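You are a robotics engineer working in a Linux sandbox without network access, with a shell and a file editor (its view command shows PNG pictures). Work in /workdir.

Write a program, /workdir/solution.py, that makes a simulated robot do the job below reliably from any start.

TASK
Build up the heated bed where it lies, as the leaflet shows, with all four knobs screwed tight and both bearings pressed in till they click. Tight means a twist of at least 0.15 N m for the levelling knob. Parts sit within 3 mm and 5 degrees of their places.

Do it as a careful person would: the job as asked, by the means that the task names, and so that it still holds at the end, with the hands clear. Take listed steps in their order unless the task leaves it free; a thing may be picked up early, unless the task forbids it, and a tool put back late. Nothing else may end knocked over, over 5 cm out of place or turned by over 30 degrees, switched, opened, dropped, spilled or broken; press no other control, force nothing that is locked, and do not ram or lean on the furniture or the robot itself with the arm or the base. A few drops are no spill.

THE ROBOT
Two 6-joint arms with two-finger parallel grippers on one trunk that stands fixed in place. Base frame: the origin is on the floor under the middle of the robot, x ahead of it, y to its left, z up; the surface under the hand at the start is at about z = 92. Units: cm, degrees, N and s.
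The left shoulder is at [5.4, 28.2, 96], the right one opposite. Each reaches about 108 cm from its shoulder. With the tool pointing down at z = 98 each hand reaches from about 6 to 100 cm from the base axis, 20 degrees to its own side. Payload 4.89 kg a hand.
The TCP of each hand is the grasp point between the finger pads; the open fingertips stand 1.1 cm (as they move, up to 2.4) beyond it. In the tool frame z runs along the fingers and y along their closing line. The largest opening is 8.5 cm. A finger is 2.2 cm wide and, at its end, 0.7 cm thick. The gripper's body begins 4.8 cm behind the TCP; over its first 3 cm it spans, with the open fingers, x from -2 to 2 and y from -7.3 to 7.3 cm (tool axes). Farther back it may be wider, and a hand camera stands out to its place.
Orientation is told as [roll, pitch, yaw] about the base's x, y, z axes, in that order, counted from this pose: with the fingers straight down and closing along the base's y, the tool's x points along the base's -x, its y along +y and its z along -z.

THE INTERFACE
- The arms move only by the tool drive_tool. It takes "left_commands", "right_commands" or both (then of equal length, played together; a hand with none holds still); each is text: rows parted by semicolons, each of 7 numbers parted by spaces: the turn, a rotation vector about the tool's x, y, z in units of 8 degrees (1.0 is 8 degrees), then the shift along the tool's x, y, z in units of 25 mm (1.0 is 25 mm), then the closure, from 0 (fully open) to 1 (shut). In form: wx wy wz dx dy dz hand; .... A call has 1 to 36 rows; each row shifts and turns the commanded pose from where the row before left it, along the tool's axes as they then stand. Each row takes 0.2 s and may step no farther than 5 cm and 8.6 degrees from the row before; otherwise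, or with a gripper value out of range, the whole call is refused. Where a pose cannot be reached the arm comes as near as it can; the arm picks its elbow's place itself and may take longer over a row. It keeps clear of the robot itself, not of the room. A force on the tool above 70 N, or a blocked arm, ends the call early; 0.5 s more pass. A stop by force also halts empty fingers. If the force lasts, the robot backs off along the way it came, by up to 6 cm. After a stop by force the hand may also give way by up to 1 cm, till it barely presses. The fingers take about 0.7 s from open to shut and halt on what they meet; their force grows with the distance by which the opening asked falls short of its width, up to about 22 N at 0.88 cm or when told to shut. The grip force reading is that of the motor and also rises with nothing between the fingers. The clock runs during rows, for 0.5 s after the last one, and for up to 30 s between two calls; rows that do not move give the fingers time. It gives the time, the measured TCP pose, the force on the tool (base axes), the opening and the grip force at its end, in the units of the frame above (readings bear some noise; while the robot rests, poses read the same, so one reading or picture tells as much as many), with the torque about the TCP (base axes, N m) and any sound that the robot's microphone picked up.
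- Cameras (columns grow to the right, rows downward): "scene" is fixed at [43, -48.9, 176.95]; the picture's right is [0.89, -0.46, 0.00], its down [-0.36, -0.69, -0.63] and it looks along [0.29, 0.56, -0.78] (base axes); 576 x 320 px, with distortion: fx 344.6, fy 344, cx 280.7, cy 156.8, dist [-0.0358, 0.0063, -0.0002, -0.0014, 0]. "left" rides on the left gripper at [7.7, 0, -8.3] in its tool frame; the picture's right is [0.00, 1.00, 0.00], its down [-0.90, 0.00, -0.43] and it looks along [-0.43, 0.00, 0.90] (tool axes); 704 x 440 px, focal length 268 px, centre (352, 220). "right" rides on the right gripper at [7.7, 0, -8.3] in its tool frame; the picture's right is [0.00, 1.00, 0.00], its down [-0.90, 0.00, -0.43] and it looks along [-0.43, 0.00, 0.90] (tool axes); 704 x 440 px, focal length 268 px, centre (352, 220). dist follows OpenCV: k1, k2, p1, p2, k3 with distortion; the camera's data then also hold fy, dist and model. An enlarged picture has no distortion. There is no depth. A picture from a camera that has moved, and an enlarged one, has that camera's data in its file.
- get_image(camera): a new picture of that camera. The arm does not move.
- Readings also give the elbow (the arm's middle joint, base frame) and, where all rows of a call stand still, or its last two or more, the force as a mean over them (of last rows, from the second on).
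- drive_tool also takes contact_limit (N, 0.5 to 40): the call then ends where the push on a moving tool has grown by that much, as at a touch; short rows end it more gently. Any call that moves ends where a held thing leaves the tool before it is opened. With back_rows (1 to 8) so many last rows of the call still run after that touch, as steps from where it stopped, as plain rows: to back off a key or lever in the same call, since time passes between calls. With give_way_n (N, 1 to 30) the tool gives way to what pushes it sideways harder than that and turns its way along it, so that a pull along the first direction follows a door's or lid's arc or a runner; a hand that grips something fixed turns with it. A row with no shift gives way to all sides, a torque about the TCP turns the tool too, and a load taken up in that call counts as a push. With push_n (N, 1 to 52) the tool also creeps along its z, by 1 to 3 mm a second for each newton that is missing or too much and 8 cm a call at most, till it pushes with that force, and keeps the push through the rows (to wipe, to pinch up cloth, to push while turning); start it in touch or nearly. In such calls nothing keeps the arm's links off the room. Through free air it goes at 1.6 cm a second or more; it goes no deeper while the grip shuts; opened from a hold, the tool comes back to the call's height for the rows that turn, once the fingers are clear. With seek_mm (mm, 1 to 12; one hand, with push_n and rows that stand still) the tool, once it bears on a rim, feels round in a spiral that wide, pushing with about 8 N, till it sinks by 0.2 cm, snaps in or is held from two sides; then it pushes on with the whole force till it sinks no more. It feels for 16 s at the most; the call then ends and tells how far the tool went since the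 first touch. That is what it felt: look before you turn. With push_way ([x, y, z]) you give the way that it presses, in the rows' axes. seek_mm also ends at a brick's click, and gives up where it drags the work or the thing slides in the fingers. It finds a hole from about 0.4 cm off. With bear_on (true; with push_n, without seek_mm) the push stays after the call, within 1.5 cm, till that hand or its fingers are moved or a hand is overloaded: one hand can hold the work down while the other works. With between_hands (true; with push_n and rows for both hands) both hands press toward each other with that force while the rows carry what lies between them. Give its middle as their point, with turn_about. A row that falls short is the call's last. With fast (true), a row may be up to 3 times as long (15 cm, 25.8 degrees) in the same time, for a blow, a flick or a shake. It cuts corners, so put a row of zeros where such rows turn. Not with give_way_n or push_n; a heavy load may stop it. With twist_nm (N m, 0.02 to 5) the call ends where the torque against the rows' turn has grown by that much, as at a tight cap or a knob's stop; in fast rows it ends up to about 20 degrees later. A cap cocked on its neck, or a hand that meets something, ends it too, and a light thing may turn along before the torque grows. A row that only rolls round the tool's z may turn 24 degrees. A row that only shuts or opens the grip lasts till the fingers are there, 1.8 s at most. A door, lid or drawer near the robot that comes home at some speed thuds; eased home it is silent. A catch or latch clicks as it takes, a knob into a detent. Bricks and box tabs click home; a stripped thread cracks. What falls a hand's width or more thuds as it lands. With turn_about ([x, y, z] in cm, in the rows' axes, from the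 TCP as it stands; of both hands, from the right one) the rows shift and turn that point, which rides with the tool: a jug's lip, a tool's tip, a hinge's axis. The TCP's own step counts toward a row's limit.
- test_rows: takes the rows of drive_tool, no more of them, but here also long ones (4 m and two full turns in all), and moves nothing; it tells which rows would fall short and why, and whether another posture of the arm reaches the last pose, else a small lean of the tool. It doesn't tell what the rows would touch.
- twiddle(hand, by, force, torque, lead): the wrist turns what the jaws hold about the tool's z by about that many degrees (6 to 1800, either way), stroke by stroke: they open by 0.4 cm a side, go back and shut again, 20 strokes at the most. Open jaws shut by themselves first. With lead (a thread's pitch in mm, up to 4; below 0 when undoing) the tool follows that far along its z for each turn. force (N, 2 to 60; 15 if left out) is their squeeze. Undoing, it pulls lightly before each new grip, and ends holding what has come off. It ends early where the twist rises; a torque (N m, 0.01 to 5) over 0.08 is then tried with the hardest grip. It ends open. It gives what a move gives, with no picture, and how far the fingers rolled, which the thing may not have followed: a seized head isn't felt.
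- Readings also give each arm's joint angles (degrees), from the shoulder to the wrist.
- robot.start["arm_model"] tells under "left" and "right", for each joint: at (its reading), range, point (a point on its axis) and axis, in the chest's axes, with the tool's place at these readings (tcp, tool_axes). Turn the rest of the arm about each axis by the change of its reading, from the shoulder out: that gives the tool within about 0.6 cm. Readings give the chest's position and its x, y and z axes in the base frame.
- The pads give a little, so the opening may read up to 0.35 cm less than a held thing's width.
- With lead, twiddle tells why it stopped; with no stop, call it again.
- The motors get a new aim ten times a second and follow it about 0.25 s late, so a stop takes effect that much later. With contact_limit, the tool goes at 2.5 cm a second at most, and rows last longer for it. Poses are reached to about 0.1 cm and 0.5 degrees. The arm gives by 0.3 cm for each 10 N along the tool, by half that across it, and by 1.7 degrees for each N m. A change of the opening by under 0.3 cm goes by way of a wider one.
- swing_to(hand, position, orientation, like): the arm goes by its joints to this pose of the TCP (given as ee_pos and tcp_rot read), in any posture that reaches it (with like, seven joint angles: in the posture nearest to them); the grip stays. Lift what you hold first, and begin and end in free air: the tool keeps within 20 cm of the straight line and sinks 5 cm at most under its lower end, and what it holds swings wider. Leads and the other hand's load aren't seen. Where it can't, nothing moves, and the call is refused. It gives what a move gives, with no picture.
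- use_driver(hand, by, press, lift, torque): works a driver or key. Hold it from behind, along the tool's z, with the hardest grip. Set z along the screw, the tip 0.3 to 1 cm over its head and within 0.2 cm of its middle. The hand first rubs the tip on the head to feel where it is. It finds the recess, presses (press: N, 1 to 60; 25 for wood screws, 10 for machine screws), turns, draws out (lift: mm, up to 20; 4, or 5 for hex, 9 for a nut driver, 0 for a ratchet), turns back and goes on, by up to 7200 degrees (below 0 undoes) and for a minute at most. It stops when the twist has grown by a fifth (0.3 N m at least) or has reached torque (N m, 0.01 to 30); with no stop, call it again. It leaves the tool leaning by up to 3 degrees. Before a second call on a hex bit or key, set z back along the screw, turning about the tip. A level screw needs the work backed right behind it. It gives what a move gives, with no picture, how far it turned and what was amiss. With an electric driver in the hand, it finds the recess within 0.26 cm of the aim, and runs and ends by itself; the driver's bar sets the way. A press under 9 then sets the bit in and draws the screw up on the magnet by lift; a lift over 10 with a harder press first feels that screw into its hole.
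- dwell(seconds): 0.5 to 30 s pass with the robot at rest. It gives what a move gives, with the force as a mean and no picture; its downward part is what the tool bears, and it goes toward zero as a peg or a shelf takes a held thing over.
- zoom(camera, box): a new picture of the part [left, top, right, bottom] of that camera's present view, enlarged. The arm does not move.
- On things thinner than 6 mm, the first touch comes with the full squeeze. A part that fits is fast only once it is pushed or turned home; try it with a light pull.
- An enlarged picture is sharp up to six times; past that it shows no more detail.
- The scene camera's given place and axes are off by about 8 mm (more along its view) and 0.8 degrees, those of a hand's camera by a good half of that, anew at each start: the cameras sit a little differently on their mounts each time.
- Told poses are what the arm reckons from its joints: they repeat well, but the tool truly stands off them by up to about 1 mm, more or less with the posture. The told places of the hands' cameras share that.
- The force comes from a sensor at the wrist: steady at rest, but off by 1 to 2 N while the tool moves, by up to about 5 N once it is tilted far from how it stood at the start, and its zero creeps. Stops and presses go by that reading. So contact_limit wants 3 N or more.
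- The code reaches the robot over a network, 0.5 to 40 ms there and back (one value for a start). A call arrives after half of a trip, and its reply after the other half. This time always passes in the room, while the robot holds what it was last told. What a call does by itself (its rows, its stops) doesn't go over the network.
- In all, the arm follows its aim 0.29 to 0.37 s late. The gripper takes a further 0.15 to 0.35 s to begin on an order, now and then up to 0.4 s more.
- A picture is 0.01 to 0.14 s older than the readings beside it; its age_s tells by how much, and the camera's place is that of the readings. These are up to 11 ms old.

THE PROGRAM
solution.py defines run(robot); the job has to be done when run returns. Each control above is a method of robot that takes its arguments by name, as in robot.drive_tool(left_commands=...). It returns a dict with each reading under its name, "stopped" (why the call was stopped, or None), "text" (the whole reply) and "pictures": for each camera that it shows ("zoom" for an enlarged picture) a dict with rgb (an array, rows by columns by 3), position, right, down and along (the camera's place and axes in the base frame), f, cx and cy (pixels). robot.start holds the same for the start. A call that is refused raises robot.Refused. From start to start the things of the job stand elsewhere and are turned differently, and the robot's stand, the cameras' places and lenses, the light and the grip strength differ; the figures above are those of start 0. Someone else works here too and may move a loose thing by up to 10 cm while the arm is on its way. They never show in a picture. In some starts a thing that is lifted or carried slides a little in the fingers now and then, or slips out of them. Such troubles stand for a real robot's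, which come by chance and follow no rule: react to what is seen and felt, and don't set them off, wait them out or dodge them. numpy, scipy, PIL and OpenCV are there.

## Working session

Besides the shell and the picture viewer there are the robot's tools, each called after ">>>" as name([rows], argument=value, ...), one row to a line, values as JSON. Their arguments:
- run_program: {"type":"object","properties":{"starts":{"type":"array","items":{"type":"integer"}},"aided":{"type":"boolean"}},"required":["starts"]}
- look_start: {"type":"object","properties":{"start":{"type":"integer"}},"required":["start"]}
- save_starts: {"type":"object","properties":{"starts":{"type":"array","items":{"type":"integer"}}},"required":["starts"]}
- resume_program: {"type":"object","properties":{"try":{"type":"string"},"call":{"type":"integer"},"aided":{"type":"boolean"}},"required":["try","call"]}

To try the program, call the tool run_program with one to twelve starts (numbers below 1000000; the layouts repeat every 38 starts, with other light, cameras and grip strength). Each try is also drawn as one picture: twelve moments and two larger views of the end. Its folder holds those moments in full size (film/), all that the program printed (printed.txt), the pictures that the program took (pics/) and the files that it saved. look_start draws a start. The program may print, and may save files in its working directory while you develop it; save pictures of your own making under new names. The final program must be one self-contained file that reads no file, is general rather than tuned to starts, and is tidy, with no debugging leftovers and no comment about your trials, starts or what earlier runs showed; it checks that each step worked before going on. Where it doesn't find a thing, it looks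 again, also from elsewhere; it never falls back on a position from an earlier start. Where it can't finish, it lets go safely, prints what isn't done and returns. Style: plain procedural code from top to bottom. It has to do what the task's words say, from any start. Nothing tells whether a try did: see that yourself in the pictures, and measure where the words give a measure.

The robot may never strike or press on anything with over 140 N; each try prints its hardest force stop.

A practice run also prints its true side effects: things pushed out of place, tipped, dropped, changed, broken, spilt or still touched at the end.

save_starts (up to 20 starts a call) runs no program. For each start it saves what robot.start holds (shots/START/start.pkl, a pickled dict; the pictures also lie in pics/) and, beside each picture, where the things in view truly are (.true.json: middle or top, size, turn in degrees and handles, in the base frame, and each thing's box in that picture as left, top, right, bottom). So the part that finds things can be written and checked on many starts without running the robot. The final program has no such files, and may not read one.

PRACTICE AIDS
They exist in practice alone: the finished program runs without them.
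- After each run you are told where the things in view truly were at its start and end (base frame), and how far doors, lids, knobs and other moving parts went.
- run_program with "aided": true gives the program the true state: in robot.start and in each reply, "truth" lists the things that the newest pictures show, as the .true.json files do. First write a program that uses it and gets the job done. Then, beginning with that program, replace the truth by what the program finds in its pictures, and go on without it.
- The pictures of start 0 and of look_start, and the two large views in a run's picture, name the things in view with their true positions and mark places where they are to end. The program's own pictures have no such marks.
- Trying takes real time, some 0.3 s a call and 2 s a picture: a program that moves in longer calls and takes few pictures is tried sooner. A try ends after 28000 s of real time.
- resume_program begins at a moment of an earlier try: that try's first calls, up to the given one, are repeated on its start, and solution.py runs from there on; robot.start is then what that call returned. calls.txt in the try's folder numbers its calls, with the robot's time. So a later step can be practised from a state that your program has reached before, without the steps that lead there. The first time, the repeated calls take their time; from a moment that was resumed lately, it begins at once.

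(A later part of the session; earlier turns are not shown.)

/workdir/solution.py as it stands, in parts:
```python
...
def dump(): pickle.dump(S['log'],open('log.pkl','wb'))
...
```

```bash
cd /workdir; cut -c1-260 runs/009_start11/printed.txt
```

```text
[4.5s] 118.8 [63.79, -5.49, 98.62] [-0.1, -0.2, 0.2] F [0.2, 0.5, 0.4] T [-0.1, 0.01, 0.01] w 3.32 32.7 {'stopped': 'stopped in row 6 (right hand): the force on the tool changed by as much as ', 'arm_model': "{'left': {'at': [30.27, -4.17, 0.0, 80.0, 75.89, 89
[10.2s] 120.8 [63.89, -5.44, 98.6] [-0.2, 0.3, -144.2] F [2.8, 1.2, 3.6] T [-0.05, 0.07, 0.03] w 3.32 32.0 
back[5.6s] 125.2 [63.78, -5.44, 98.38] [0.2, 0.0, 168.0] F [0.5, 0.9, 0.3] T [-0.13, 0.07, 0.01] w 4.32 0.1 
turn[16.1s] 129.2 [63.71, -5.45, 98.33] [0.0, 0.2, -144.0] F [0.2, 0.8, 0.2] T [-0.09, 0.12, 0.01] w 3.32 18.4 
back[3.9s] 133.2 [63.74, -5.46, 98.35] [-0.1, 0.0, 167.9] F [0.1, -0.1, 0.1] T [0.01, 0.03, 0.01] w 4.36 0.1 
turn[15.5s] 137.0 [63.75, -5.47, 98.29] [-0.1, 0.1, -144.0] F [0.3, 0.2, -0.6] T [-0.03, 0.08, 0.05] w 3.28 15.2 
back[3.5s] 141.0 [63.76, -5.47, 98.26] [-0.1, 0.1, 168.1] F [0.8, 1.0, -0.2] T [-0.18, 0.13, 0.02] w 4.28 0.0 
turn[17.9s] 145.0 [63.77, -5.47, 98.21] [-0.1, 0.1, -144.0] F [0.7, 0.2, -0.1] T [-0.06, 0.11, -0.01] w 3.35 18.3 
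back[4.5s] 149.0 [63.8, -5.45, 98.21] [-0.1, 0.1, 168.2] F [0.3, 0.3, 0.0] T [-0.06, 0.04, 0.02] w 4.28 0.1 
turn[19.6s] 152.8 [63.81, -5.45, 98.2] [-0.1, -0.2, -144.0] F [0.4, 0.0, -0.3] T [-0.04, 0.04, 0.03] w 3.28 15.2 
back[4.8s] 156.8 [63.78, -5.47, 98.23] [-0.1, 0.0, 168.2] F [0.4, 0.3, 0.3] T [-0.04, 0.07, 0.01] w 4.32 0.0 
turn[23.8s] 160.6 [63.78, -5.46, 98.16] [0.0, 0.1, -144.1] F [0.9, 0.6, -0.4] T [-0.1, 0.16, 0.04] w 3.32 18.1 
back[5.9s] 164.6 [63.81, -5.47, 98.08] [-0.1, 0.0, 168.1] F [0.8, 0.7, -0.3] T [-0.12, 0.13, -0.01] w 4.36 0.1 
turn[21.0s] 168.4 [63.81, -5.48, 98.06] [-0.1, 0.1, -144.1] F [1.0, 1.1, 0.0] T [-0.11, 0.15, 0.04] w 3.32 17.8 
back[5.9s] 172.4 [63.82, -5.48, 98.04] [0.0, -0.1, 168.0] F [0.6, 0.2, -0.1] T [-0.05, 0.09, 0.0] w 4.36 0.2 
turn[12.1s] 175.3 [63.82, -5.49, 98.03] [0.0, 0.0, -8.1] F [1.7, 0.7, 0.2] T [-0.08, 0.06, -0.11] w 3.25 14.5 {'stopped': 'stopped in row 10 (right hand): the torque grew by the amount asked; the co'}
[([63.8, -5.6, 96.0], 6.0, 0), ([55.1, -30.8, 93.6], -4.0, 0), ([76.1, -21.2, 93.6], -84.0, 0), ([55.2, -13.1, 93.6], -46.0, 0)]
grip 178.3 [63.82, -5.49, 98.07] [0.1, 0.1, 64.1] F [1.9, -0.7, 0.1] T [-0.1, 0.01, -0.04] w 3.35 32.0 
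tighten[9.8s] 179.2 [63.8, -5.47, 98.07] [0.1, 0.1, 60.6] F [0.3, 0.4, 0.4] T [-0.06, 0.09, 0.17] w 3.35 31.3 
tighten[2.6s] 180.0 [63.78, -5.45, 98.07] [0.2, 0.1, 56.4] F [0.3, 1.2, 0.1] T [-0.06, 0.15, 0.15] w 3.35 31.6 
tighten[2.7s] 180.8 [63.79, -5.43, 98.07] [0.2, 0.0, 52.5] F [0.5, 1.0, -0.2] T [-0.08, 0.1, 0.21] w 3.35 31.3 
tighten[3.1s] 181.6 [63.77, -5.42, 98.07] [0.2, 0.0, 48.5] F [-0.5, 0.8, 0.3] T [-0.08, 0.01, 0.19] w 3.35 31.5 
tighten[2.2s] 182.4 [63.77, -5.42, 98.07] [0.2, 0.0, 44.4] F [0.4, 0.6, -0.4] T [-0.08, 0.09, 0.12] w 3.32 31.8 
tighten[2.1s] 183.2 [63.77, -5.42, 98.07] [0.2, 0.0, 40.2] F [0.1, 0.9, 0.0] T [-0.12, 0.04, 0.09] w 3.28 31.6 
tighten[2.7s] 184.0 [63.73, -5.39, 98.08] [0.2, 0.0, 36.6] F [-1.4, 2.6, -0.1] T [-0.1, 0.08, 0.26] w 3.25 31.5 
tighten[2.8s] 184.8 [63.72, -5.4, 98.08] [0.3, 0.0, 32.7] F [-1.1, 2.8, -0.2] T [-0.1, 0.11, 0.27] w 3.25 31.7 
tighten[4.4s] 185.6 [63.71, -5.4, 98.08] [0.3, 0.0, 29.0] F [-0.9, 2.7, 0.0] T [-0.08, 0.15, 0.32] w 3.25 31.4 
tighten[4.1s] 186.4 [63.7, -5.41, 98.07] [0.4, 0.1, 24.8] F [-1.2, 2.5, 0.0] T [-0.03, 0.1, 0.37] w 3.25 31.8 
[([63.7, -5.5, 96.0], -19.0, 0), ([55.1, -30.8, 93.6], -4.0, 0), ([76.1, -21.2, 93.6], -84.0, 0), ([55.2, -13.1, 93.6], -46.0, 0)]
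grip 197.3 [75.02, -21.67, 95.6] [-0.4, -30.0, 25.1] F [0.2, 1.2, -0.3] T [-0.16, -0.05, -0.01] w 3.28 32.0 
kn down[25.1s] 201.3 [73.74, -5.21, 98.88] [-0.1, -30.2, -4.8] F [0.9, 1.3, 1.1] T [-0.15, 0.13, -0.04] w 3.28 31.6 {'stopped': 'stopped in row 5 (right hand): the force on the tool changed by as much as '}
seek[25.1s] 208.5 [73.44, -5.36, 98.41] [0.4, -30.7, -5.7] F [0.3, 0.1, -1.1] T [-0.06, 0.05, 0.03] w 3.28 32.2 {'stopped': 'stopped in row 5 (right hand): it sank and bears again, or is held from two', 'the right tool went since the first touc': '[-0.28, -0.1
[74.63129985 -5.46247721 96.39640106]
[7.1s] 209.9 [73.69, -4.74, 98.37] [0.4, -30.9, -35.8] F [0.1, -0.4, 4.6] T [-0.09, 0.17, -0.07] w 3.28 31.9 
back[4.8s] 214.5 [74.52, -6.75, 98.2] [0.7, -30.9, 84.0] F [-0.5, 0.9, -0.8] T [-0.1, -0.12, 0.0] w 4.28 0.1 
turn[11.7s] 218.7 [73.66, -4.74, 98.17] [0.8, -31.2, -36.0] F [2.0, -1.2, 1.0] T [-0.11, 0.13, -0.06] w 3.25 15.5 
[([63.7, -5.5, 96.0], -19.0, 0), ([55.1, -30.8, 93.6], -4.0, 0), ([74.7, -5.6, 96.4], 98.0, 0), ([55.2, -13.1, 93.6], -46.0, 0)]
back[3.4s] 221.1 [74.39, -6.61, 98.17] [1.2, -31.1, 84.0] F [-0.1, 0.7, -1.1] T [-0.05, -0.08, 0.01] w 4.28 0.0 
turn[11.6s] 225.3 [73.77, -4.71, 98.19] [1.1, -31.3, -35.9] F [0.0, -0.6, 3.5] T [-0.07, 0.1, -0.03] w 3.25 15.5 
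[([63.7, -5.4, 96.0], -19.0, 0), ([55.0, -30.8, 93.6], -4.0, 0), ([74.7, -5.5, 96.4], -21.0, 0), ([55.1, -13.1, 93.6], -46.0, 0)]
back[4.5s] 229.5 [74.43, -6.5, 98.12] [1.1, -31.8, 84.2] F [-0.1, 0.8, -1.1] T [-0.07, -0.1, 0.02] w 4.28 0.1 
turn[7.3s] 232.3 [73.82, -4.81, 98.08] [0.7, -31.9, -35.7] F [-1.8, 0.6, 2.7] T [-0.1, 0.13, -0.05] w 3.25 12.0 
[([63.8, -5.6, 96.0], -19.0, 0), ([55.0, -30.8, 93.6], -4.0, 0), ([74.8, -5.6, 96.4], -141.0, 0), ([55.1, -13.1, 93.6], -46.0, 0)]
back[4.7s] 235.1 [74.52, -6.52, 98.01] [1.0, -32.2, 83.9] F [0.6, 0.7, -0.8] T [-0.07, 0.0, 0.06] w 4.32 0.1 
turn[7.4s] 237.9 [73.85, -4.89, 98.01] [1.1, -32.2, -36.2] F [1.5, -1.5, 0.1] T [-0.07, 0.12, -0.03] w 3.25 12.3 
[([63.6, -5.4, 96.0], -19.0, 0), ([55.0, -30.8, 93.6], -4.0, 0), ([74.6, -5.6, 96.4], 99.0, 0), ([55.1, -13.1, 93.6], -46.0, 0)]
grip 250.7 [67.15, 31.0, 95.83] [-0.1, 0.0, 90.0] F [-0.5, 0.1, 0.6] T [-0.03, -0.06, -0.01] w 1.48 31.9 
be down[19.2s] 255.7 [66.21, 0.06, 98.27] [0.1, 0.1, 89.9] F [-2.1, -0.4, -0.4] T [-0.05, 0.1, -0.04] w 1.48 31.9 
press 256.5 [66.19, 0.07, 98.26] [0.0, 0.0, 90.0] F [-1.6, 0.5, 4.4] T [-0.01, 0.09, -0.02] w 1.48 32.2 {'heard': 'snap'}
press 257.3 [66.19, 0.07, 98.26] [0.0, 0.1, 90.0] F [-1.4, 0.3, 8.4] T [0.01, 0.14, -0.03] w 1.48 31.8 
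press 258.1 [66.19, 0.07, 98.26] [-0.1, 0.1, 90.0] F [-1.9, 0.7, 11.8] T [0.03, 0.18, -0.02] w 1.48 32.1 
press 258.9 [66.19, 0.07, 98.26] [-0.1, 0.1, 90.0] F [-2.7, 0.9, 15.5] T [0.05, 0.18, -0.01] w 1.48 31.8 
press 259.7 [66.19, 0.07, 98.25] [-0.2, 0.1, 90.0] F [-3.3, 1.0, 19.2] T [0.12, 0.2, 0.0] w 1.48 31.6 
press 260.5 [66.19, 0.06, 98.25] [-0.3, 0.1, 90.1] F [-4.3, 1.3, 23.4] T [0.16, 0.17, 0.0] w 1.48 31.9 
press 261.3 [66.19, 0.02, 97.99] [-0.4, 0.2, 90.1] F [-4.3, 1.6, 21.6] T [0.02, 0.11, 0.02] w 1.48 31.2 
press 262.1 [66.21, 0.02, 97.85] [-0.3, 0.2, 90.0] F [-7.7, 1.3, 24.6] T [-0.03, 0.07, 0.01] w 1.48 31.7 
up 262.9 [66.22, 0.02, 98.02] [0.3, 0.0, 90.0] F [-0.4, 0.5, -4.2] T [-0.17, 0.04, 0.0] w 1.44 32.0 
[([66.1, 0.1, 96.2], -90.0, 9), ([74.1, 31.0, 93.7], -90.0, 10)]
```

```bash
cd /workdir; df -h . | tail -1; cat > dev/p1_motion.py <<'E'
"""Builds up the print bed unit: bracket, spacers, carriage plate, knobs, bearings."""
import itertools
from types import SimpleNamespace

import cv2
import numpy as np
from scipy.ndimage import gaussian_filter1d, map_coordinates
from scipy.spatial.transform import Rotation

HANDS = ("left", "right")
UP = np.array([0.0, 0.0, 1.0])
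TOOL_DOWN = np.diag([-1.0, 1.0, -1.0])
TABLE_Z = 92.0
CAMERA_AT = np.array([7.7, 0.0, -8.3])
CAMERA_AXES = np.array([[0, 1, 0], [-0.903, 0, -0.4296], [-0.4296, 0, 0.903]]).T

# What the program knows at present; a pose is a pair (position, rotation matrix).
now = SimpleNamespace()


class Trouble(Exception):
    """A step did not work out."""


# ---------------------------------------------------------------- poses

def unit(v):
    return v / np.linalg.norm(v, axis=-1, keepdims=True)


def turn(axis, degrees):
    return cv2.Rodrigues(np.asarray(axis, float) * np.radians(degrees))[0]


def turn_vector(R):
    """The rotation vector of a matrix, in degrees."""
    return Rotation.from_matrix(R).as_rotvec(degrees=True)


def lean_vector(up):
    """The shortest rotation (degrees) that takes the vertical to this direction."""
    axis = np.cross(UP, up)
    size = np.linalg.norm(axis)
    if size < 1e-9:
        return np.array([0.0 if up[2] > 0 else 180.0, 0.0, 0.0])
    return axis / size * np.degrees(np.arctan2(size, up[2]))


def heading(v):
    return np.degrees(np.arctan2(v[1], v[0]))


def wrap(degrees):
    return (degrees + 180) % 360 - 180


def tool_axes(yaw, tilt):
    """Fingers down, then tilted about their closing line so that they point toward yaw."""
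    return turn(UP, yaw) @ turn([0, 1, 0], -tilt) @ TOOL_DOWN


def compose(a, b):
    return a[0] + a[1] @ b[0], a[1] @ b[1]


def inverse(a):
    return -a[1].T @ a[0], a[1].T


def shifted(pose, by):
    return pose[0] + by, pose[1]


def placed(pose, points):
    return pose[0] + points @ pose[1].T


# ---------------------------------------------------------------- arms

def read_arm(start, hand):
    """The arm's main lengths, from its joint model."""
    model = start["arm_model"][hand]
    point = np.array(model["point"])
    side = np.array(model["axis"][1])
    upper, fore = (np.linalg.norm(np.cross(point[b] - point[a], side)) for a, b in ((1, 3), (3, 4)))
    wrist = point[6] - point[5]
    tool_z = np.array(model["tool_axes"][2])
    return SimpleNamespace(
        base=point[0] + start["chest position"], length=upper + fore,
        offset=(point[5] - point[0]) @ side, wrist=np.linalg.norm(np.cross(wrist, tool_z)),
        tool=(model["tcp"] - point[5]) @ tool_z)


def posture(hand, pose):
    """For a tool pose: cm of reach to spare, the heading of the arm and the wrist's roll."""
    arm, (p, R) = now.arm[hand], pose
    v = p - arm.tool * R[:, 2] - arm.base
    angle = np.arctan2(v[1], v[0]) - np.arcsin(np.clip(arm.offset / np.hypot(v[0], v[1]), -1, 1))
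    side = np.array([-np.sin(angle), np.cos(angle), 0.0])
    out = unit(np.cross(R[:, 2], side))
    spare = arm.length - np.linalg.norm(v - arm.wrist * out - arm.offset * side)
    roll = np.arctan2(-R[:, 1] @ out, -R[:, 0] @ out)
    return spare, np.degrees(angle), np.degrees(roll)


def within_reach(hand, pose, spare=0.5):
    """The pose, drawn level toward the shoulder as far as the arm needs."""
    inward = unit((now.arm[hand].base - pose[0]) * [1, 1, 0])
    for _ in range(12):
        short = spare - posture(hand, pose)[0]
        if short < 0.02:
            break
        pose = shifted(pose, inward * short)
    return pose


def tool_pose(hand):
    R = Rotation.from_euler("xyz", now.reading[hand + "_tcp_rot"], degrees=True).as_matrix()
    return np.array(now.reading[hand + "_ee_pos"]), R @ TOOL_DOWN


def opening(hand):
    return now.reading[hand + "_opening"]


def tip_length(width):
    """How far the fingertips stand beyond the TCP at this opening."""
    return np.sqrt(5.715 ** 2 - (width / 2 - 0.52) ** 2) - 3.25


def path(hand, goal, step=4.5):
    """Poses from the present aim to the goal, by a way that spares the wrist's limit."""
    ends = []
    for p, R in (now.aim[hand], goal):
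        lean = lean_vector(-R[:, 2])
        arm_heading = posture(hand, (p, R))[1]
        yaw = heading((turn(lean, -1) @ R @ TOOL_DOWN)[:, 0])
        ends.append(np.r_[p, lean, arm_heading + wrap(yaw - arm_heading)])
    change = ends[1] - ends[0]
    count = max(1, int(np.ceil(max(np.linalg.norm(change[:3]) / step, np.linalg.norm(change[3:]) / 7.5))))
    poses = []
    for k in range(1, count):
        e = ends[0] + change * k / count
        poses.append(within_reach(hand, (e[:3], turn(e[3:6], 1) @ turn(UP, e[6]) @ TOOL_DOWN), 0.2))
    return poses + [goal]


def drive(hand, poses, width=None, most_turn=8.5, **options):
    """Runs the tool through the poses with this opening; returns why it stopped, or None."""
    if width is not None:
        now.closure[hand] = float(np.clip(1 - width / 8.5, 0, 1))
    rows = []
    last = now.aim[hand]
    for pose in poses:
        shift, R = compose(inverse(last), pose)
        spin = turn_vector(R)
        count = max(1, int(np.ceil(max(np.linalg.norm(shift) / 4.9, np.linalg.norm(spin) / most_turn))))
        for k in range(count):
            row = np.r_[spin / count / 8, turn(spin, -k / count) @ shift / count / 2.5, now.closure[hand]]
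            rows.append(" ".join(f"{v:.5f}" for v in row))
        last = pose
    for first in range(0, len(rows), 36):
        reply = now.robot.drive_tool(**{hand + "_commands": "; ".join(rows[first:first + 36])}, **options)
        now.reading = reply
        now.sounds += str(reply.get("heard", ""))
        why = reply["stopped"] or ("out of reach" if "out of reach" in reply["text"] else None)
        if why:
            now.aim[hand] = tool_pose(hand)
            return why
    now.aim[hand] = last
    return None


def hold_still(hand, rows=1, width=None, **options):
    return drive(hand, [now.aim[hand]] * rows, width, **options)


def move(hand, goal, width=None, step=4.5, **options):
    return drive(hand, path(hand, goal, step), width, **options)
E
cat > dev/collect.py <<'E'

import pickle,time
LOG=[]
def setup(robot):
    now.robot=robot; now.reading=robot.start; now.sounds=''
    now.arm={h:read_arm(robot.start,h) for h in HANDS}
    now.aim={h:tool_pose(h) for h in HANDS}; now.closure={h:0. for h in HANDS}
def snap(h,P,size,tag):
    p,R=tool_pose(h); q=(np.array(P)-p-R@CAMERA_AT)@(R@CAMERA_AXES); f=268.4
    u,v=q[:2]/q[2]*f+[352,220]; hh=np.clip(size/2*f/q[2],440/12,220); hw=hh*1.6
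    u=np.clip(u,hw,704-hw); v=np.clip(v,hh,440-hh); t=time.time()
    r=now.robot.zoom(camera=h,box=[int(u-hw),int(v-hh),int(u+hw),int(v+hh)])
    pic=dict(r['pictures']['zoom']); pic.pop('rgb')
    LOG.append(dict(tag=tag,hand=h,pic=pic,tool=(p,R),P=P,w=opening(h),truth=r.get('truth'),dt=time.time()-t)); return r
def view(h,P,dyaw,tilt,dist,off=0):
    yaw=heading(P-now.arm[h].base)+dyaw
    R=tool_axes(yaw,tilt); a=np.radians(25.4+off)
    p=P-dist*R@[-np.sin(a),0,np.cos(a)]-R@CAMERA_AT; p[2]=max(p[2],101.5)
    goal=within_reach(h,(p,R),1.0)
    w=drive(h,path(h,goal)+[goal]*2)
    if w: print(h,w,goal[0])
def run(robot):
    t0=time.time(); setup(robot); T={}
    def note(r):
        for t in r['truth']: T[(t['name'],tuple(t['centre']))]=t
    note(robot.start)
    side={'left':1,'right':-1}
    park=lambda h: (move(h,(np.array([tool_pose(h)[0][0],tool_pose(h)[0][1],max(108,tool_pose(h)[0][2])]),now.aim[h][1])),move(h,(np.array([42,40*side[h],120.]),tool_axes(0,0))))
    be=[t['centre'] for t in T.values() if 'bearing' in t['name']]
    bed=[t['centre'] for t in T.values() if t['name']=='heated bed']
    B=np.array([min(b[0] for b in be)+2.1,be[0][1]-31,93.2]) if len(be)==2 else np.array(bed[0][:2]+[93.2])
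    park('left');park('right')
    for h in HANDS:
        for dy in (8,32):
            goal=(np.array([B[0]-18,B[1]+dy*side[h],122]),tool_axes(0,15)); drive(h,path(h,goal)+[goal]*2)
            note(snap(h,B,999,'survey'))
        for dyaw,tilt,dist,off in ((0,20,36,12),(-70,0,22,0),(0,-10,23,10),(70,0,22,0),(0,25,22,-3)):
            view(h,B,dyaw,tilt,dist,off); snap(h,B,22,'calib')
        park(h)
    todo=[];seen=set()
    for t in T.values():
        n=t['name']
        if 'bed' in n: continue
        if t['tilt']>12 or n not in seen or t['foot_top_z'][0]==92.2: todo.append(t); seen.add(n)
    for h in HANDS:
        for t in sorted(todo,key=lambda t:t['centre'][1]):
            P=np.array(t['centre'])
            if (P[1]>0)!=(h=='left'): continue
            for dyaw in (-35,35):
                view(h,P,dyaw,10,24 if 'plate' in t['name'] else 22); snap(h,P,18 if 'plate' in t['name'] else 13,t['name']); LOG[-1]['thing']=t
        park(h)
    pickle.dump(dict(log=LOG,truth=list(T.values()),bed=B),open('log.pkl','wb'))
    print(round(time.time()-t0),round(sum(l['dt'] for l in LOG)),len(LOG),time.strftime('%X'))
E
cat dev/p1_motion.py dev/collect.py > solution.py; python3 - <<'E'
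import pickle,solution as s,numpy as np
class R: start=pickle.load(open('shots/0/start.pkl','rb'))
s.setup(R); print(s.now.arm)
for h in s.HANDS: print(s.posture(h,s.now.aim[h]),R.start[h+'_joint angles'])
print(s.posture('right',(np.array([78.78,8.76,112.15]),s.tool_axes(0,15.3))),s.posture('right',(np.array([63.82, -5.37, 98.23]),s.tool_axes(-120,0))))
E
```

```text
/dev/vda        252G  1.6G   80G   2% /
{'left': namespace(base=array([ 5.99, 42.01, 95.98]), length=np.float64(81.69803964813575), offset=np.float64(-13.395658999999998), wrist=np.float64(10.003055733796549), tool=np.float64(24.198007999999998)), 'right': namespace(base=array([  5.99, -41.99,  95.98]), length=np.float64(81.71468942116819), offset=np.float64(13.403685), wrist=np.float64(9.992780179495295), tool=np.float64(24.209646000000003))}
(np.float64(18.700736418484688), np.float64(-2.6794395235420168), np.float64(2.6794395235420168)) [2.6, -5.0, 0.0, 79.3, 74.3, 90.0, 2.7]
(np.float64(20.66332912293749), np.float64(31.606820987193323), np.float64(-31.606820987193323)) [31.6, -3.4, 0.0, 83.4, 80.1, 90.0, 31.6]
(np.float64(-0.010461849005920953), np.float64(28.161300477342298), np.float64(-27.309688532198884)) (np.float64(18.753384852886384), np.float64(21.050887694234756), np.float64(-141.05088769423475))
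```

>>> run_program(starts=[3,4,5,9,12,15,23,30], aided=true)

```text
start 3: the program ran to its end; ended at 92 s after 64 calls; force stops 0; side effects: none; picture: runs/010_start3/film.png
truly, at the start (base frame, cm): cable bracket middle [58.3, 8.3, 92.8], turned 179.0 degrees; short spacer middle [74.7, -11.2, 93.6], turned -34.0 degrees; long spacer middle [87.7, -23.2, 93.8], turned -71.0 degrees; long spacer middle [70.3, -5.3, 93.8], turned 103.0 degrees; long spacer middle [57.9, -12.7, 92.9], turned 125.0 degrees; carriage plate middle [59.7, 30.1, 93.9], turned -133.0 degrees; levelling knob middle [68.5, -19.8, 93.6], turned -67.0 degrees; levelling knob middle [81.1, -3.4, 93.6], turned -58.0 degrees; levelling knob middle [62.8, -9.0, 93.6], turned 7.0 degrees; levelling knob middle [75.0, -20.5, 93.6], turned -40.0 degrees; linear bearing middle [72.2, 41.0, 93.6], turned -90.0 degrees; linear bearing middle [79.2, 41.0, 93.6], turned -90.0 degrees; heated bed middle [74.3, 10.0, 94.5], turned -90.0 degrees; bed kit board middle [74.3, 10.0, 92.6], turned -90.0 degrees
truly, at the end (base frame, cm): cable bracket middle [58.3, 8.3, 92.8], turned 179.0 degrees; short spacer middle [74.7, -11.2, 93.6], turned -34.0 degrees; long spacer middle [87.7, -23.2, 93.8], turned -71.0 degrees; long spacer middle [70.3, -5.3, 93.8], turned 103.0 degrees; long spacer middle [57.9, -12.7, 92.9], turned 125.0 degrees; carriage plate middle [59.7, 30.1, 93.9], turned -133.0 degrees; levelling knob middle [68.5, -19.8, 93.6], turned -67.0 degrees; levelling knob middle [81.1, -3.4, 93.6], turned -58.0 degrees; levelling knob middle [62.8, -9.0, 93.6], turned 7.0 degrees; levelling knob middle [75.0, -20.5, 93.6], turned -40.0 degrees; linear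 bearing middle [72.2, 41.0, 93.6], turned -90.0 degrees; linear bearing middle [79.2, 41.0, 93.6], turned -90.0 degrees
84 30 26 19:55:53

start 4: the program ran to its end; ended at 100 s after 68 calls; force stops 0; side effects: none; picture: runs/010_start4/film.png
truly, at the start (base frame, cm): cable bracket middle [66.6, -3.0, 92.8], turned -99.0 degrees; short spacer middle [91.5, -16.1, 93.6], turned -175.0 degrees; long spacer middle [75.1, -41.6, 92.8], turned 0.0 degrees; long spacer middle [68.2, -28.9, 92.9], turned 19.0 degrees; long spacer middle [95.3, -36.9, 93.8], turned -5.0 degrees; carriage plate middle [70.5, 15.7, 93.9], turned -118.0 degrees; levelling knob middle [69.1, 2.4, 93.3], turned -71.0 degrees; levelling knob middle [76.5, -23.1, 93.6], turned -78.0 degrees; levelling knob middle [68.0, -21.0, 92.7], turned -151.0 degrees; levelling knob middle [84.3, -41.0, 92.9], turned -17.0 degrees; linear bearing middle [82.2, 26.0, 93.6], turned -90.0 degrees; linear bearing middle [89.2, 26.0, 93.6], turned -90.0 degrees
truly, at the end (base frame, cm): cable bracket middle [66.6, -3.0, 92.8], turned -99.0 degrees; short spacer middle [91.5, -16.1, 93.6], turned -175.0 degrees; long spacer middle [75.1, -41.6, 92.8], turned 0.0 degrees; long spacer middle [68.2, -28.9, 92.9], turned 19.0 degrees; long spacer middle [95.3, -36.9, 93.8], turned -5.0 degrees; carriage plate middle [70.5, 15.7, 93.9], turned -118.0 degrees; levelling knob middle [69.1, 2.4, 93.3], turned -71.0 degrees; levelling knob middle [76.5, -23.1, 93.6], turned -78.0 degrees; levelling knob middle [68.0, -21.0, 92.7], turned -151.0 degrees; levelling knob middle [84.3, -41.0, 92.9], turned -17.0 degrees; linear bearing middle [82.2, 26.0, 93.6], turned -90.0 degrees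; linear bearing middle [89.2, 26.0, 93.6], turned -90.0 degrees
90 32 28 19:56:01

start 5: the program ran to its end; ended at 98 s after 64 calls; force stops 0; side effects: none; picture: runs/010_start5/film.png
truly, at the start (base frame, cm): cable bracket middle [81.4, 30.9, 93.5], turned -15.0 degrees; short spacer middle [68.0, -29.2, 93.6], turned -111.0 degrees; long spacer middle [89.0, -26.8, 93.8], turned -130.0 degrees; long spacer middle [90.9, -37.0, 93.8], turned 76.0 degrees; long spacer middle [67.9, -44.2, 92.9], turned 12.0 degrees; carriage plate middle [82.3, 14.0, 93.9], turned -86.0 degrees; levelling knob middle [84.0, -38.6, 93.6], turned 162.0 degrees; levelling knob middle [65.5, -18.2, 93.6], turned -96.0 degrees; levelling knob middle [72.0, -17.4, 93.6], turned 0.0 degrees; levelling knob middle [79.2, -31.4, 93.6], turned 115.0 degrees; linear bearing middle [77.2, 26.0, 93.6], turned -90.0 degrees; linear bearing middle [84.2, 26.0, 93.6], turned -90.0 degrees
truly, at the end (base frame, cm): cable bracket middle [81.4, 30.9, 93.5], turned -15.0 degrees; short spacer middle [68.0, -29.2, 93.6], turned -111.0 degrees; long spacer middle [89.0, -26.8, 93.8], turned -130.0 degrees; long spacer middle [90.9, -37.0, 93.8], turned 76.0 degrees; long spacer middle [67.9, -44.2, 92.9], turned 12.0 degrees; carriage plate middle [82.3, 14.0, 93.9], turned -86.0 degrees; levelling knob middle [84.0, -38.6, 93.6], turned 162.0 degrees; levelling knob middle [65.5, -18.2, 93.6], turned -96.0 degrees; levelling knob middle [72.0, -17.4, 93.6], turned 0.0 degrees; levelling knob middle [79.2, -31.4, 93.6], turned 115.0 degrees; linear bearing middle [77.2, 26.0, 93.6], turned -90.0 degrees; linear bearing middle [84.2, 26.0, 93.6], turned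 -90.0 degrees
91 31 26 19:55:33

start 9: the program ran to its end; ended at 108 s after 72 calls; force stops 0; side effects: none; picture: runs/010_start9/film.png
truly, at the start (base frame, cm): cable bracket middle [61.9, 9.1, 92.8], turned 17.0 degrees; short spacer middle [68.1, 3.5, 93.6], turned 25.0 degrees; long spacer middle [72.0, -15.2, 93.8], turned -104.0 degrees; long spacer middle [63.4, 1.8, 92.8], turned 89.0 degrees; long spacer middle [91.4, 2.8, 93.8], turned -60.0 degrees; carriage plate middle [77.4, 18.0, 93.9], turned -167.0 degrees; levelling knob middle [85.6, -23.5, 93.6], turned 154.0 degrees; levelling knob middle [85.1, -29.8, 93.6], turned -24.0 degrees; levelling knob middle [66.8, -16.8, 93.6], turned -85.0 degrees; levelling knob middle [84.9, -43.2, 92.9], turned 152.0 degrees; linear bearing middle [77.2, 31.0, 93.6], turned -90.0 degrees; linear bearing middle [84.2, 31.0, 93.6], turned -90.0 degrees
truly, at the end (base frame, cm): cable bracket middle [61.9, 9.1, 92.8], turned 17.0 degrees; short spacer middle [68.1, 3.5, 93.6], turned 25.0 degrees; long spacer middle [72.0, -15.2, 93.8], turned -104.0 degrees; long spacer middle [63.4, 1.8, 92.8], turned 89.0 degrees; long spacer middle [91.4, 2.8, 93.8], turned -60.0 degrees; carriage plate middle [77.4, 18.0, 93.9], turned -167.0 degrees; levelling knob middle [85.6, -23.5, 93.6], turned 154.0 degrees; levelling knob middle [85.1, -29.8, 93.6], turned -24.0 degrees; levelling knob middle [66.8, -16.8, 93.6], turned -85.0 degrees; levelling knob middle [84.9, -43.2, 92.9], turned 152.0 degrees; linear bearing middle [77.2, 31.0, 93.6], turned -90.0 degrees; linear bearing middle [84.2, 31.0, 93.6], turned -90.0 degrees
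100 35 30 19:55:40

start 12: the program ran to its end; ended at 104 s after 68 calls; force stops 0; side effects: none; picture: runs/010_start12/film.png
truly, at the start (base frame, cm): cable bracket middle [87.0, 55.5, 92.8], turned -127.0 degrees; short spacer middle [99.8, -18.2, 92.7], turned 112.0 degrees; long spacer middle [70.8, -23.2, 92.9], turned 111.0 degrees; long spacer middle [62.8, -2.0, 92.9], turned 112.0 degrees; long spacer middle [88.4, 1.7, 93.8], turned 88.0 degrees; carriage plate middle [86.1, 34.9, 93.9], turned -3.0 degrees; levelling knob middle [86.3, -16.8, 93.6], turned 172.0 degrees; levelling knob middle [75.9, -4.9, 93.6], turned 159.0 degrees; levelling knob middle [63.6, -8.0, 92.9], turned -79.0 degrees; levelling knob middle [78.5, -21.7, 92.7], turned -86.0 degrees; linear bearing middle [77.2, 46.0, 93.6], turned -90.0 degrees; linear bearing middle [84.2, 46.0, 93.6], turned -90.0 degrees; heated bed middle [79.3, 15.0, 94.5], turned -90.0 degrees; bed kit board middle [79.3, 15.0, 92.6], turned -90.0 degrees
truly, at the end (base frame, cm): cable bracket middle [87.0, 55.5, 92.8], turned -127.0 degrees; short spacer middle [99.8, -18.2, 92.7], turned 112.0 degrees; long spacer middle [70.8, -23.2, 92.9], turned 111.0 degrees; long spacer middle [62.8, -2.0, 92.9], turned 112.0 degrees; long spacer middle [88.4, 1.7, 93.8], turned 88.0 degrees; carriage plate middle [86.1, 34.9, 93.9], turned -3.0 degrees; levelling knob middle [86.3, -16.8, 93.6], turned 172.0 degrees; levelling knob middle [75.9, -4.9, 93.6], turned 159.0 degrees; levelling knob middle [63.6, -8.0, 92.9], turned -79.0 degrees; levelling knob middle [78.5, -21.7, 92.7], turned -86.0 degrees; linear bearing middle [77.2, 46.0, 93.6], turned -90.0 degrees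; linear bearing middle [84.2, 46.0, 93.6], turned -90.0 degrees
89 31 28 19:56:00

start 15: the program ran to its end; ended at 109 s after 72 calls; force stops 0; side effects: none; picture: runs/010_start15/film.png
truly, at the start (base frame, cm): cable bracket middle [96.4, 37.8, 92.8], turned -133.0 degrees; short spacer middle [87.1, 3.9, 93.6], turned -93.0 degrees; long spacer middle [60.4, -31.8, 92.8], turned 176.0 degrees; long spacer middle [60.9, 13.7, 93.8], turned 148.0 degrees; long spacer middle [62.6, -12.7, 93.8], turned -115.0 degrees; carriage plate middle [79.4, 23.7, 93.9], turned 169.0 degrees; levelling knob middle [73.5, -30.5, 93.4], turned -145.0 degrees; levelling knob middle [59.0, 9.2, 93.2], turned 158.0 degrees; levelling knob middle [68.8, -7.2, 93.6], turned 179.0 degrees; levelling knob middle [58.4, -12.1, 92.9], turned -85.0 degrees; linear bearing middle [72.2, 36.0, 93.6], turned -90.0 degrees; linear bearing middle [79.2, 36.0, 93.6], turned -90.0 degrees; heated bed middle [74.3, 5.0, 94.5], turned -90.0 degrees; bed kit board middle [74.3, 5.0, 92.6], turned -90.0 degrees
truly, at the end (base frame, cm): cable bracket middle [96.4, 37.8, 92.8], turned -133.0 degrees; short spacer middle [87.1, 3.9, 93.6], turned -93.0 degrees; long spacer middle [60.4, -31.8, 92.8], turned 176.0 degrees; long spacer middle [60.9, 13.7, 93.8], turned 148.0 degrees; long spacer middle [62.6, -12.7, 93.8], turned -115.0 degrees; carriage plate middle [79.4, 23.7, 93.9], turned 169.0 degrees; levelling knob middle [73.5, -30.5, 93.4], turned -145.0 degrees; levelling knob middle [59.0, 9.2, 93.2], turned 158.0 degrees; levelling knob middle [68.8, -7.2, 93.6], turned 179.0 degrees; levelling knob middle [58.4, -12.1, 92.9], turned -85.0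 degrees; linear bearing middle [72.2, 36.0, 93.6], turned -90.0 degrees; linear bearing middle [79.2, 36.0, 93.6], turned -90.0 degrees
97 33 30 19:56:08

start 23: the program ran to its end; ended at 107 s after 72 calls; force stops 0; side effects: none; picture: runs/010_start23/film.png
truly, at the start (base frame, cm): cable bracket middle [53.5, 21.3, 93.4], turned 63.0 degrees; short spacer middle [81.4, -8.7, 93.6], turned 7.0 degrees; long spacer middle [86.1, -23.2, 92.9], turned -41.0 degrees; long spacer middle [75.9, -28.7, 93.8], turned -90.0 degrees; long spacer middle [53.4, -28.2, 92.8], turned 99.0 degrees; carriage plate middle [69.6, 24.3, 93.9], turned -74.0 degrees; levelling knob middle [57.6, 16.3, 93.6], turned -172.0 degrees; levelling knob middle [53.8, -8.2, 92.9], turned 162.0 degrees; levelling knob middle [74.1, -17.3, 93.6], turned -101.0 degrees; levelling knob middle [80.3, -25.3, 93.6], turned -141.0 degrees; linear bearing middle [67.2, 36.0, 93.6], turned -90.0 degrees; linear bearing middle [74.2, 36.0, 93.6], turned -90.0 degrees; heated bed middle [69.3, 5.0, 94.5], turned -90.0 degrees; bed kit board middle [69.3, 5.0, 92.6], turned -90.0 degrees
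truly, at the end (base frame, cm): cable bracket middle [53.5, 21.3, 93.4], turned 63.0 degrees; short spacer middle [81.4, -8.7, 93.6], turned 7.0 degrees; long spacer middle [86.1, -23.2, 92.9], turned -41.0 degrees; long spacer middle [75.9, -28.7, 93.8], turned -90.0 degrees; long spacer middle [53.4, -28.2, 92.8], turned 99.0 degrees; carriage plate middle [69.6, 24.3, 93.9], turned -74.0 degrees; levelling knob middle [57.6, 16.3, 93.6], turned -172.0 degrees; levelling knob middle [53.8, -8.2, 92.9], turned 162.0 degrees; levelling knob middle [74.1, -17.3, 93.6], turned -101.0 degrees; levelling knob middle [80.3, -25.3, 93.6], turned -141.0 degrees; linear bearing middle [67.2, 36.0, 93.6], turned -90.0 degrees; linear bearing middle [74.2, 36.0, 93.6], turned -90.0 degrees
99 35 30 19:55:41

start 30: the program ran to its end; ended at 95 s after 64 calls; force stops 0; side effects: none; picture: runs/010_start30/film.png
truly, at the start (base frame, cm): cable bracket middle [73.5, 33.6, 93.7], turned -56.0 degrees; short spacer middle [68.4, -14.4, 92.8], turned -89.0 degrees; long spacer middle [73.7, -1.9, 93.8], turned 84.0 degrees; long spacer middle [81.0, -22.9, 92.9], turned -11.0 degrees; long spacer middle [72.4, 8.3, 93.8], turned -24.0 degrees; carriage plate middle [87.3, 34.0, 93.9], turned -86.0 degrees; levelling knob middle [70.8, 24.9, 93.6], turned -148.0 degrees; levelling knob middle [96.0, -9.5, 93.6], turned -142.0 degrees; levelling knob middle [66.7, 8.3, 92.7], turned -104.0 degrees; levelling knob middle [97.9, -19.0, 93.6], turned -33.0 degrees; linear bearing middle [82.2, 46.0, 93.6], turned -90.0 degrees; linear bearing middle [89.2, 46.0, 93.6], turned -90.0 degrees; heated bed middle [84.3, 15.0, 94.5], turned -90.0 degrees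; bed kit board middle [84.3, 15.0, 92.6], turned -90.0 degrees
truly, at the end (base frame, cm): cable bracket middle [73.5, 33.6, 93.7], turned -56.0 degrees; short spacer middle [68.4, -14.4, 92.8], turned -89.0 degrees; long spacer middle [73.7, -1.9, 93.8], turned 84.0 degrees; long spacer middle [81.0, -22.9, 92.9], turned -11.0 degrees; long spacer middle [72.4, 8.3, 93.8], turned -24.0 degrees; carriage plate middle [87.3, 34.0, 93.9], turned -86.0 degrees; levelling knob middle [70.8, 24.9, 93.6], turned -148.0 degrees; levelling knob middle [96.0, -9.5, 93.6], turned -142.0 degrees; levelling knob middle [66.7, 8.3, 92.7], turned -104.0 degrees; levelling knob middle [97.9, -19.0, 93.6], turned -33.0 degrees; linear bearing middle [82.2, 46.0, 93.6], turned -90.0 degrees; linear bearing middle [89.2, 46.0, 93.6], turned -90.0 degrees
86 29 26 19:55:28
```

```bash
cd /workdir; tail -qn1 runs/01*/printed.txt
```

```text
89 31 28 19:56:00
97 33 30 19:56:08
99 35 30 19:55:41
84 30 26 19:55:53
86 29 26 19:55:28
90 32 28 19:56:01
91 31 26 19:55:33
100 35 30 19:55:40
```

```bash
cd /workdir; cat > dev/data.py <<'E'
import pickle,glob,re,cv2,numpy as np
def load(run):
    D=pickle.load(open(f'runs/{run}/log.pkl','rb'))
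    fs=sorted([f for f in glob.glob(f'runs/{run}/pics/*.png') if not f.split('/')[-1].startswith('000_')],key=lambda f:int(f.split('/')[-1].split('_')[0]))
    assert len(fs)==len(D['log']),(len(fs),len(D['log']))
    for l,f in zip(D['log'],fs): l['file']=f
    return D
def rgb(l): return np.ascontiguousarray(cv2.imread(l['file'])[...,::-1])
def sheet(ims,out,cols,sc,labels=None,flip=True):
    w,h=int(ims[0].shape[1]*sc),int(ims[0].shape[0]*sc)
    W=np.zeros((h*((len(ims)+cols-1)//cols),w*cols,3),np.uint8)
    for k,im in enumerate(ims):
        im=im[::-1,::-1] if flip else im
        im=cv2.resize(np.ascontiguousarray(im[...,::-1]),(w,h),interpolation=cv2.INTER_AREA)
        if labels: cv2.putText(im,str(labels[k]),(3,14),0,.45,(0,255,255),1)
        W[k//cols*h:k//cols*h+h,k%cols*w:k%cols*w+w]=im
    cv2.imwrite(out,W)
E
python3 - <<'E'
import sys; sys.path.insert(0,'dev')
from data import *
ims=[];lab=[]
for s in (12,5):
    D=load(f'010_start{s}'); L=[l for l in D['log'] if l['tag']=='survey']
    for k in (1,0,3): ims.append(rgb(L[k])); lab.append(f'{s} {k}')
sheet(ims,'pics/a.png',3,.85,lab)
ims=[];lab=[]
for s in (3,4,5,9,12,15,23,30):
    D=load(f'010_start{s}'); 
    for l in D['log']:
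        t=l.get('thing')
        if t and ('bracket' in t['name'] or t['tilt']>12 or (t['tilt'] and 'plate' in t['name'])): ims.append(rgb(l)[40:400,140:564] if 'plate' not in t['name'] else cv2.resize(rgb(l),(424,360))); lab.append(f"{s} T{t['tilt']}")
ims=ims[::2];lab=lab[::2]
sheet(ims,'pics/b.png',6,.65,lab)
E
```

```text
(no output)
```

View /workdir/pics/a.png

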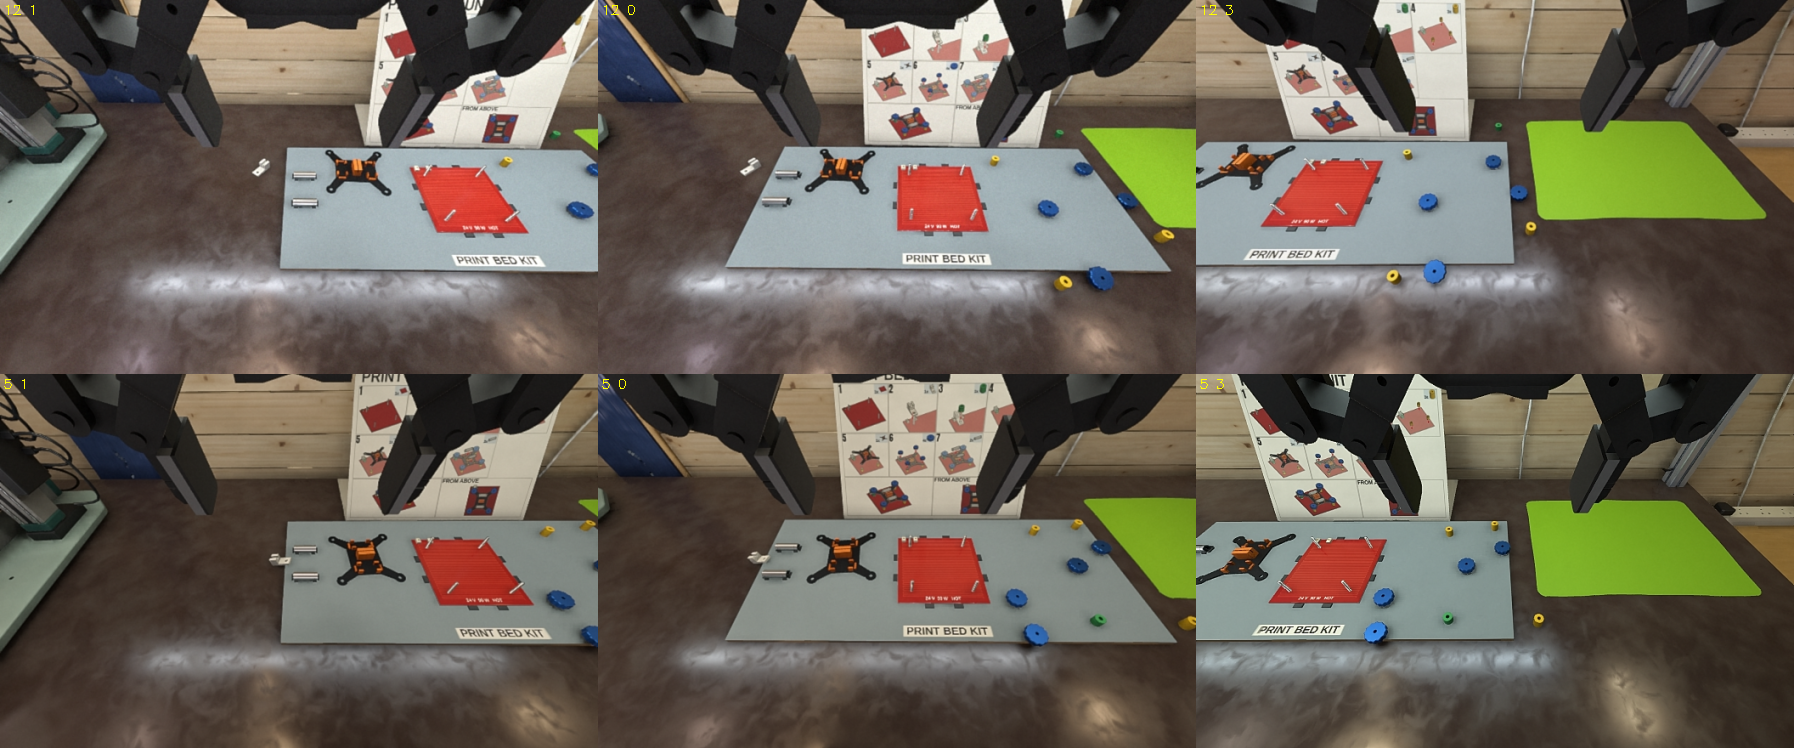

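View /workdir/pics/b.png

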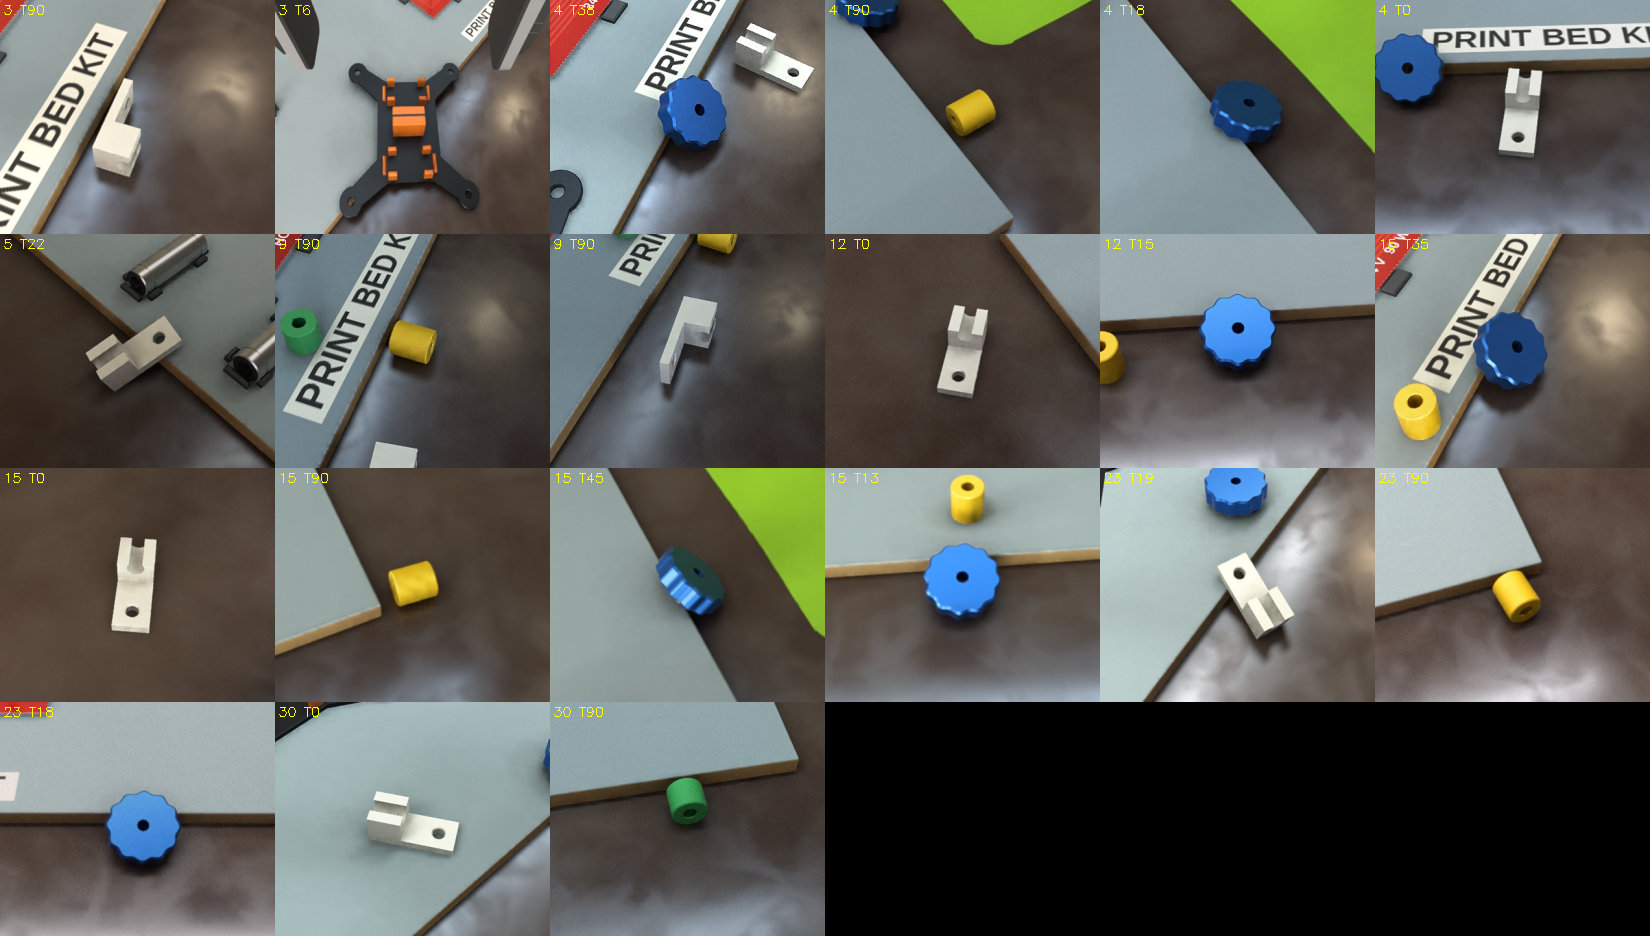

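```bash
cd /workdir; python3 - <<'E'
import sys; sys.path.insert(0,'dev')
from data import *
from collections import defaultdict
out=defaultdict(list)
for s in (3,4,5,9,12,15,23,30):
    D=load(f'010_start{s}')
    for l in D['log']:
        t=l.get('thing'); 
        if not t and l['tag']!='calib': continue
        P=np.array(t['centre']) if t else D['bed']; p=l['pic']; d=P+([0,0,.5] if t and 'plate' in t['name'] else 0)-p['position']; z=d@p['along']; u,v=p['cx']+p['f']*(d@p['right'])/z,p['cy']+p['f']*(d@p['down'])/z
        n=t['name'] if t else 'bed'; r={'bed':6,'levelling knob':1.1}.get(n,.5)*p['f']/z
        hsv=cv2.cvtColor(cv2.GaussianBlur(rgb(l),(0,0),1).astype(np.float32)/255,cv2.COLOR_RGB2HSV); yy,xx=np.mgrid[:440,:704]
        m=np.hypot(xx-u,yy-v)<r
        if m.sum()<10: continue
        q=hsv[m]; q[:,0]=(q[:,0]+60)%360-60; out[n].append(np.r_[np.median(q,0),np.percentile(q,20,axis=0),np.percentile(q,80,axis=0)])
        if n=='bed':
            for nm,off in (('board',[0,-10.5,-.3]),):
                d=P+off-p['position']; z=d@p['along']; u,v=p['cx']+p['f']*(d@p['right'])/z,p['cy']+p['f']*(d@p['down'])/z
                m=np.hypot(xx-u,yy-v)<8
                if m.sum()>10: q=hsv[m]; out[nm].append(np.r_[np.median(q,0),np.percentile(q,20,axis=0),np.percentile(q,80,axis=0)])
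        if n=='levelling knob':
            m=(abs(hsv[...,0]-80)<15)&(hsv[...,1]>.5)&(hsv[...,2]>.4)
            if m.sum()>3000: q=hsv[m]; out['mat'].append(np.r_[np.median(q,0),np.percentile(q,20,axis=0),np.percentile(q,80,axis=0)])
np.set_printoptions(precision=2,suppress=True,linewidth=170)
for n,a in out.items():
    a=np.array(a); print(n,len(a),'med range',np.percentile(a[:,:3],5,axis=0),np.percentile(a[:,:3],95,axis=0),'p20 min',np.percentile(a[:,3:6],5,axis=0),'p80 max',np.percentile(a[:,6:],95,axis=0))
E
```

```text
bed 80 med range [2.55 0.5  0.49] [6.77 0.76 0.91] p20 min [-1.51  0.3   0.45] p80 max [8.66 0.79 0.95]
board 76 med range [108.21   0.07   0.35] [198.46   0.24   0.75] p20 min [22.29  0.07  0.22] p80 max [199.52   0.25   0.76]
cable bracket 16 med range [30.6   0.04  0.17] [206.25   0.17   0.96] p20 min [-30.     0.03   0.14] p80 max [215.02   0.26   0.99]
carriage plate 16 med range [23.06  0.62  0.73] [28.88  0.81  1.  ] p20 min [22.27  0.36  0.36] p80 max [72.95  0.86  1.  ]
linear bearing 16 med range [34.82  0.04  0.38] [204.67   0.13   0.7 ] p20 min [15.    0.01  0.3 ] p80 max [229.5    0.22   0.99]
long spacer 20 med range [43.19  0.67  0.34] [51.65  0.88  1.  ] p20 min [40.38  0.63  0.21] p80 max [52.78  0.94  1.  ]
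levelling knob 28 med range [206.     0.57   0.36] [215.84   0.81   0.99] p20 min [203.77   0.54   0.2 ] p80 max [218.3    0.82   1.  ]
mat 11 med range [80.5   0.72  0.48] [88.11  0.77  0.8 ] p20 min [80.28  0.69  0.46] p80 max [89.29  0.79  0.82]
short spacer 16 med range [123.93   0.54   0.2 ] [141.77   0.63   0.72] p20 min [39.    0.28  0.1 ] p80 max [143.04   0.7    0.75]
```

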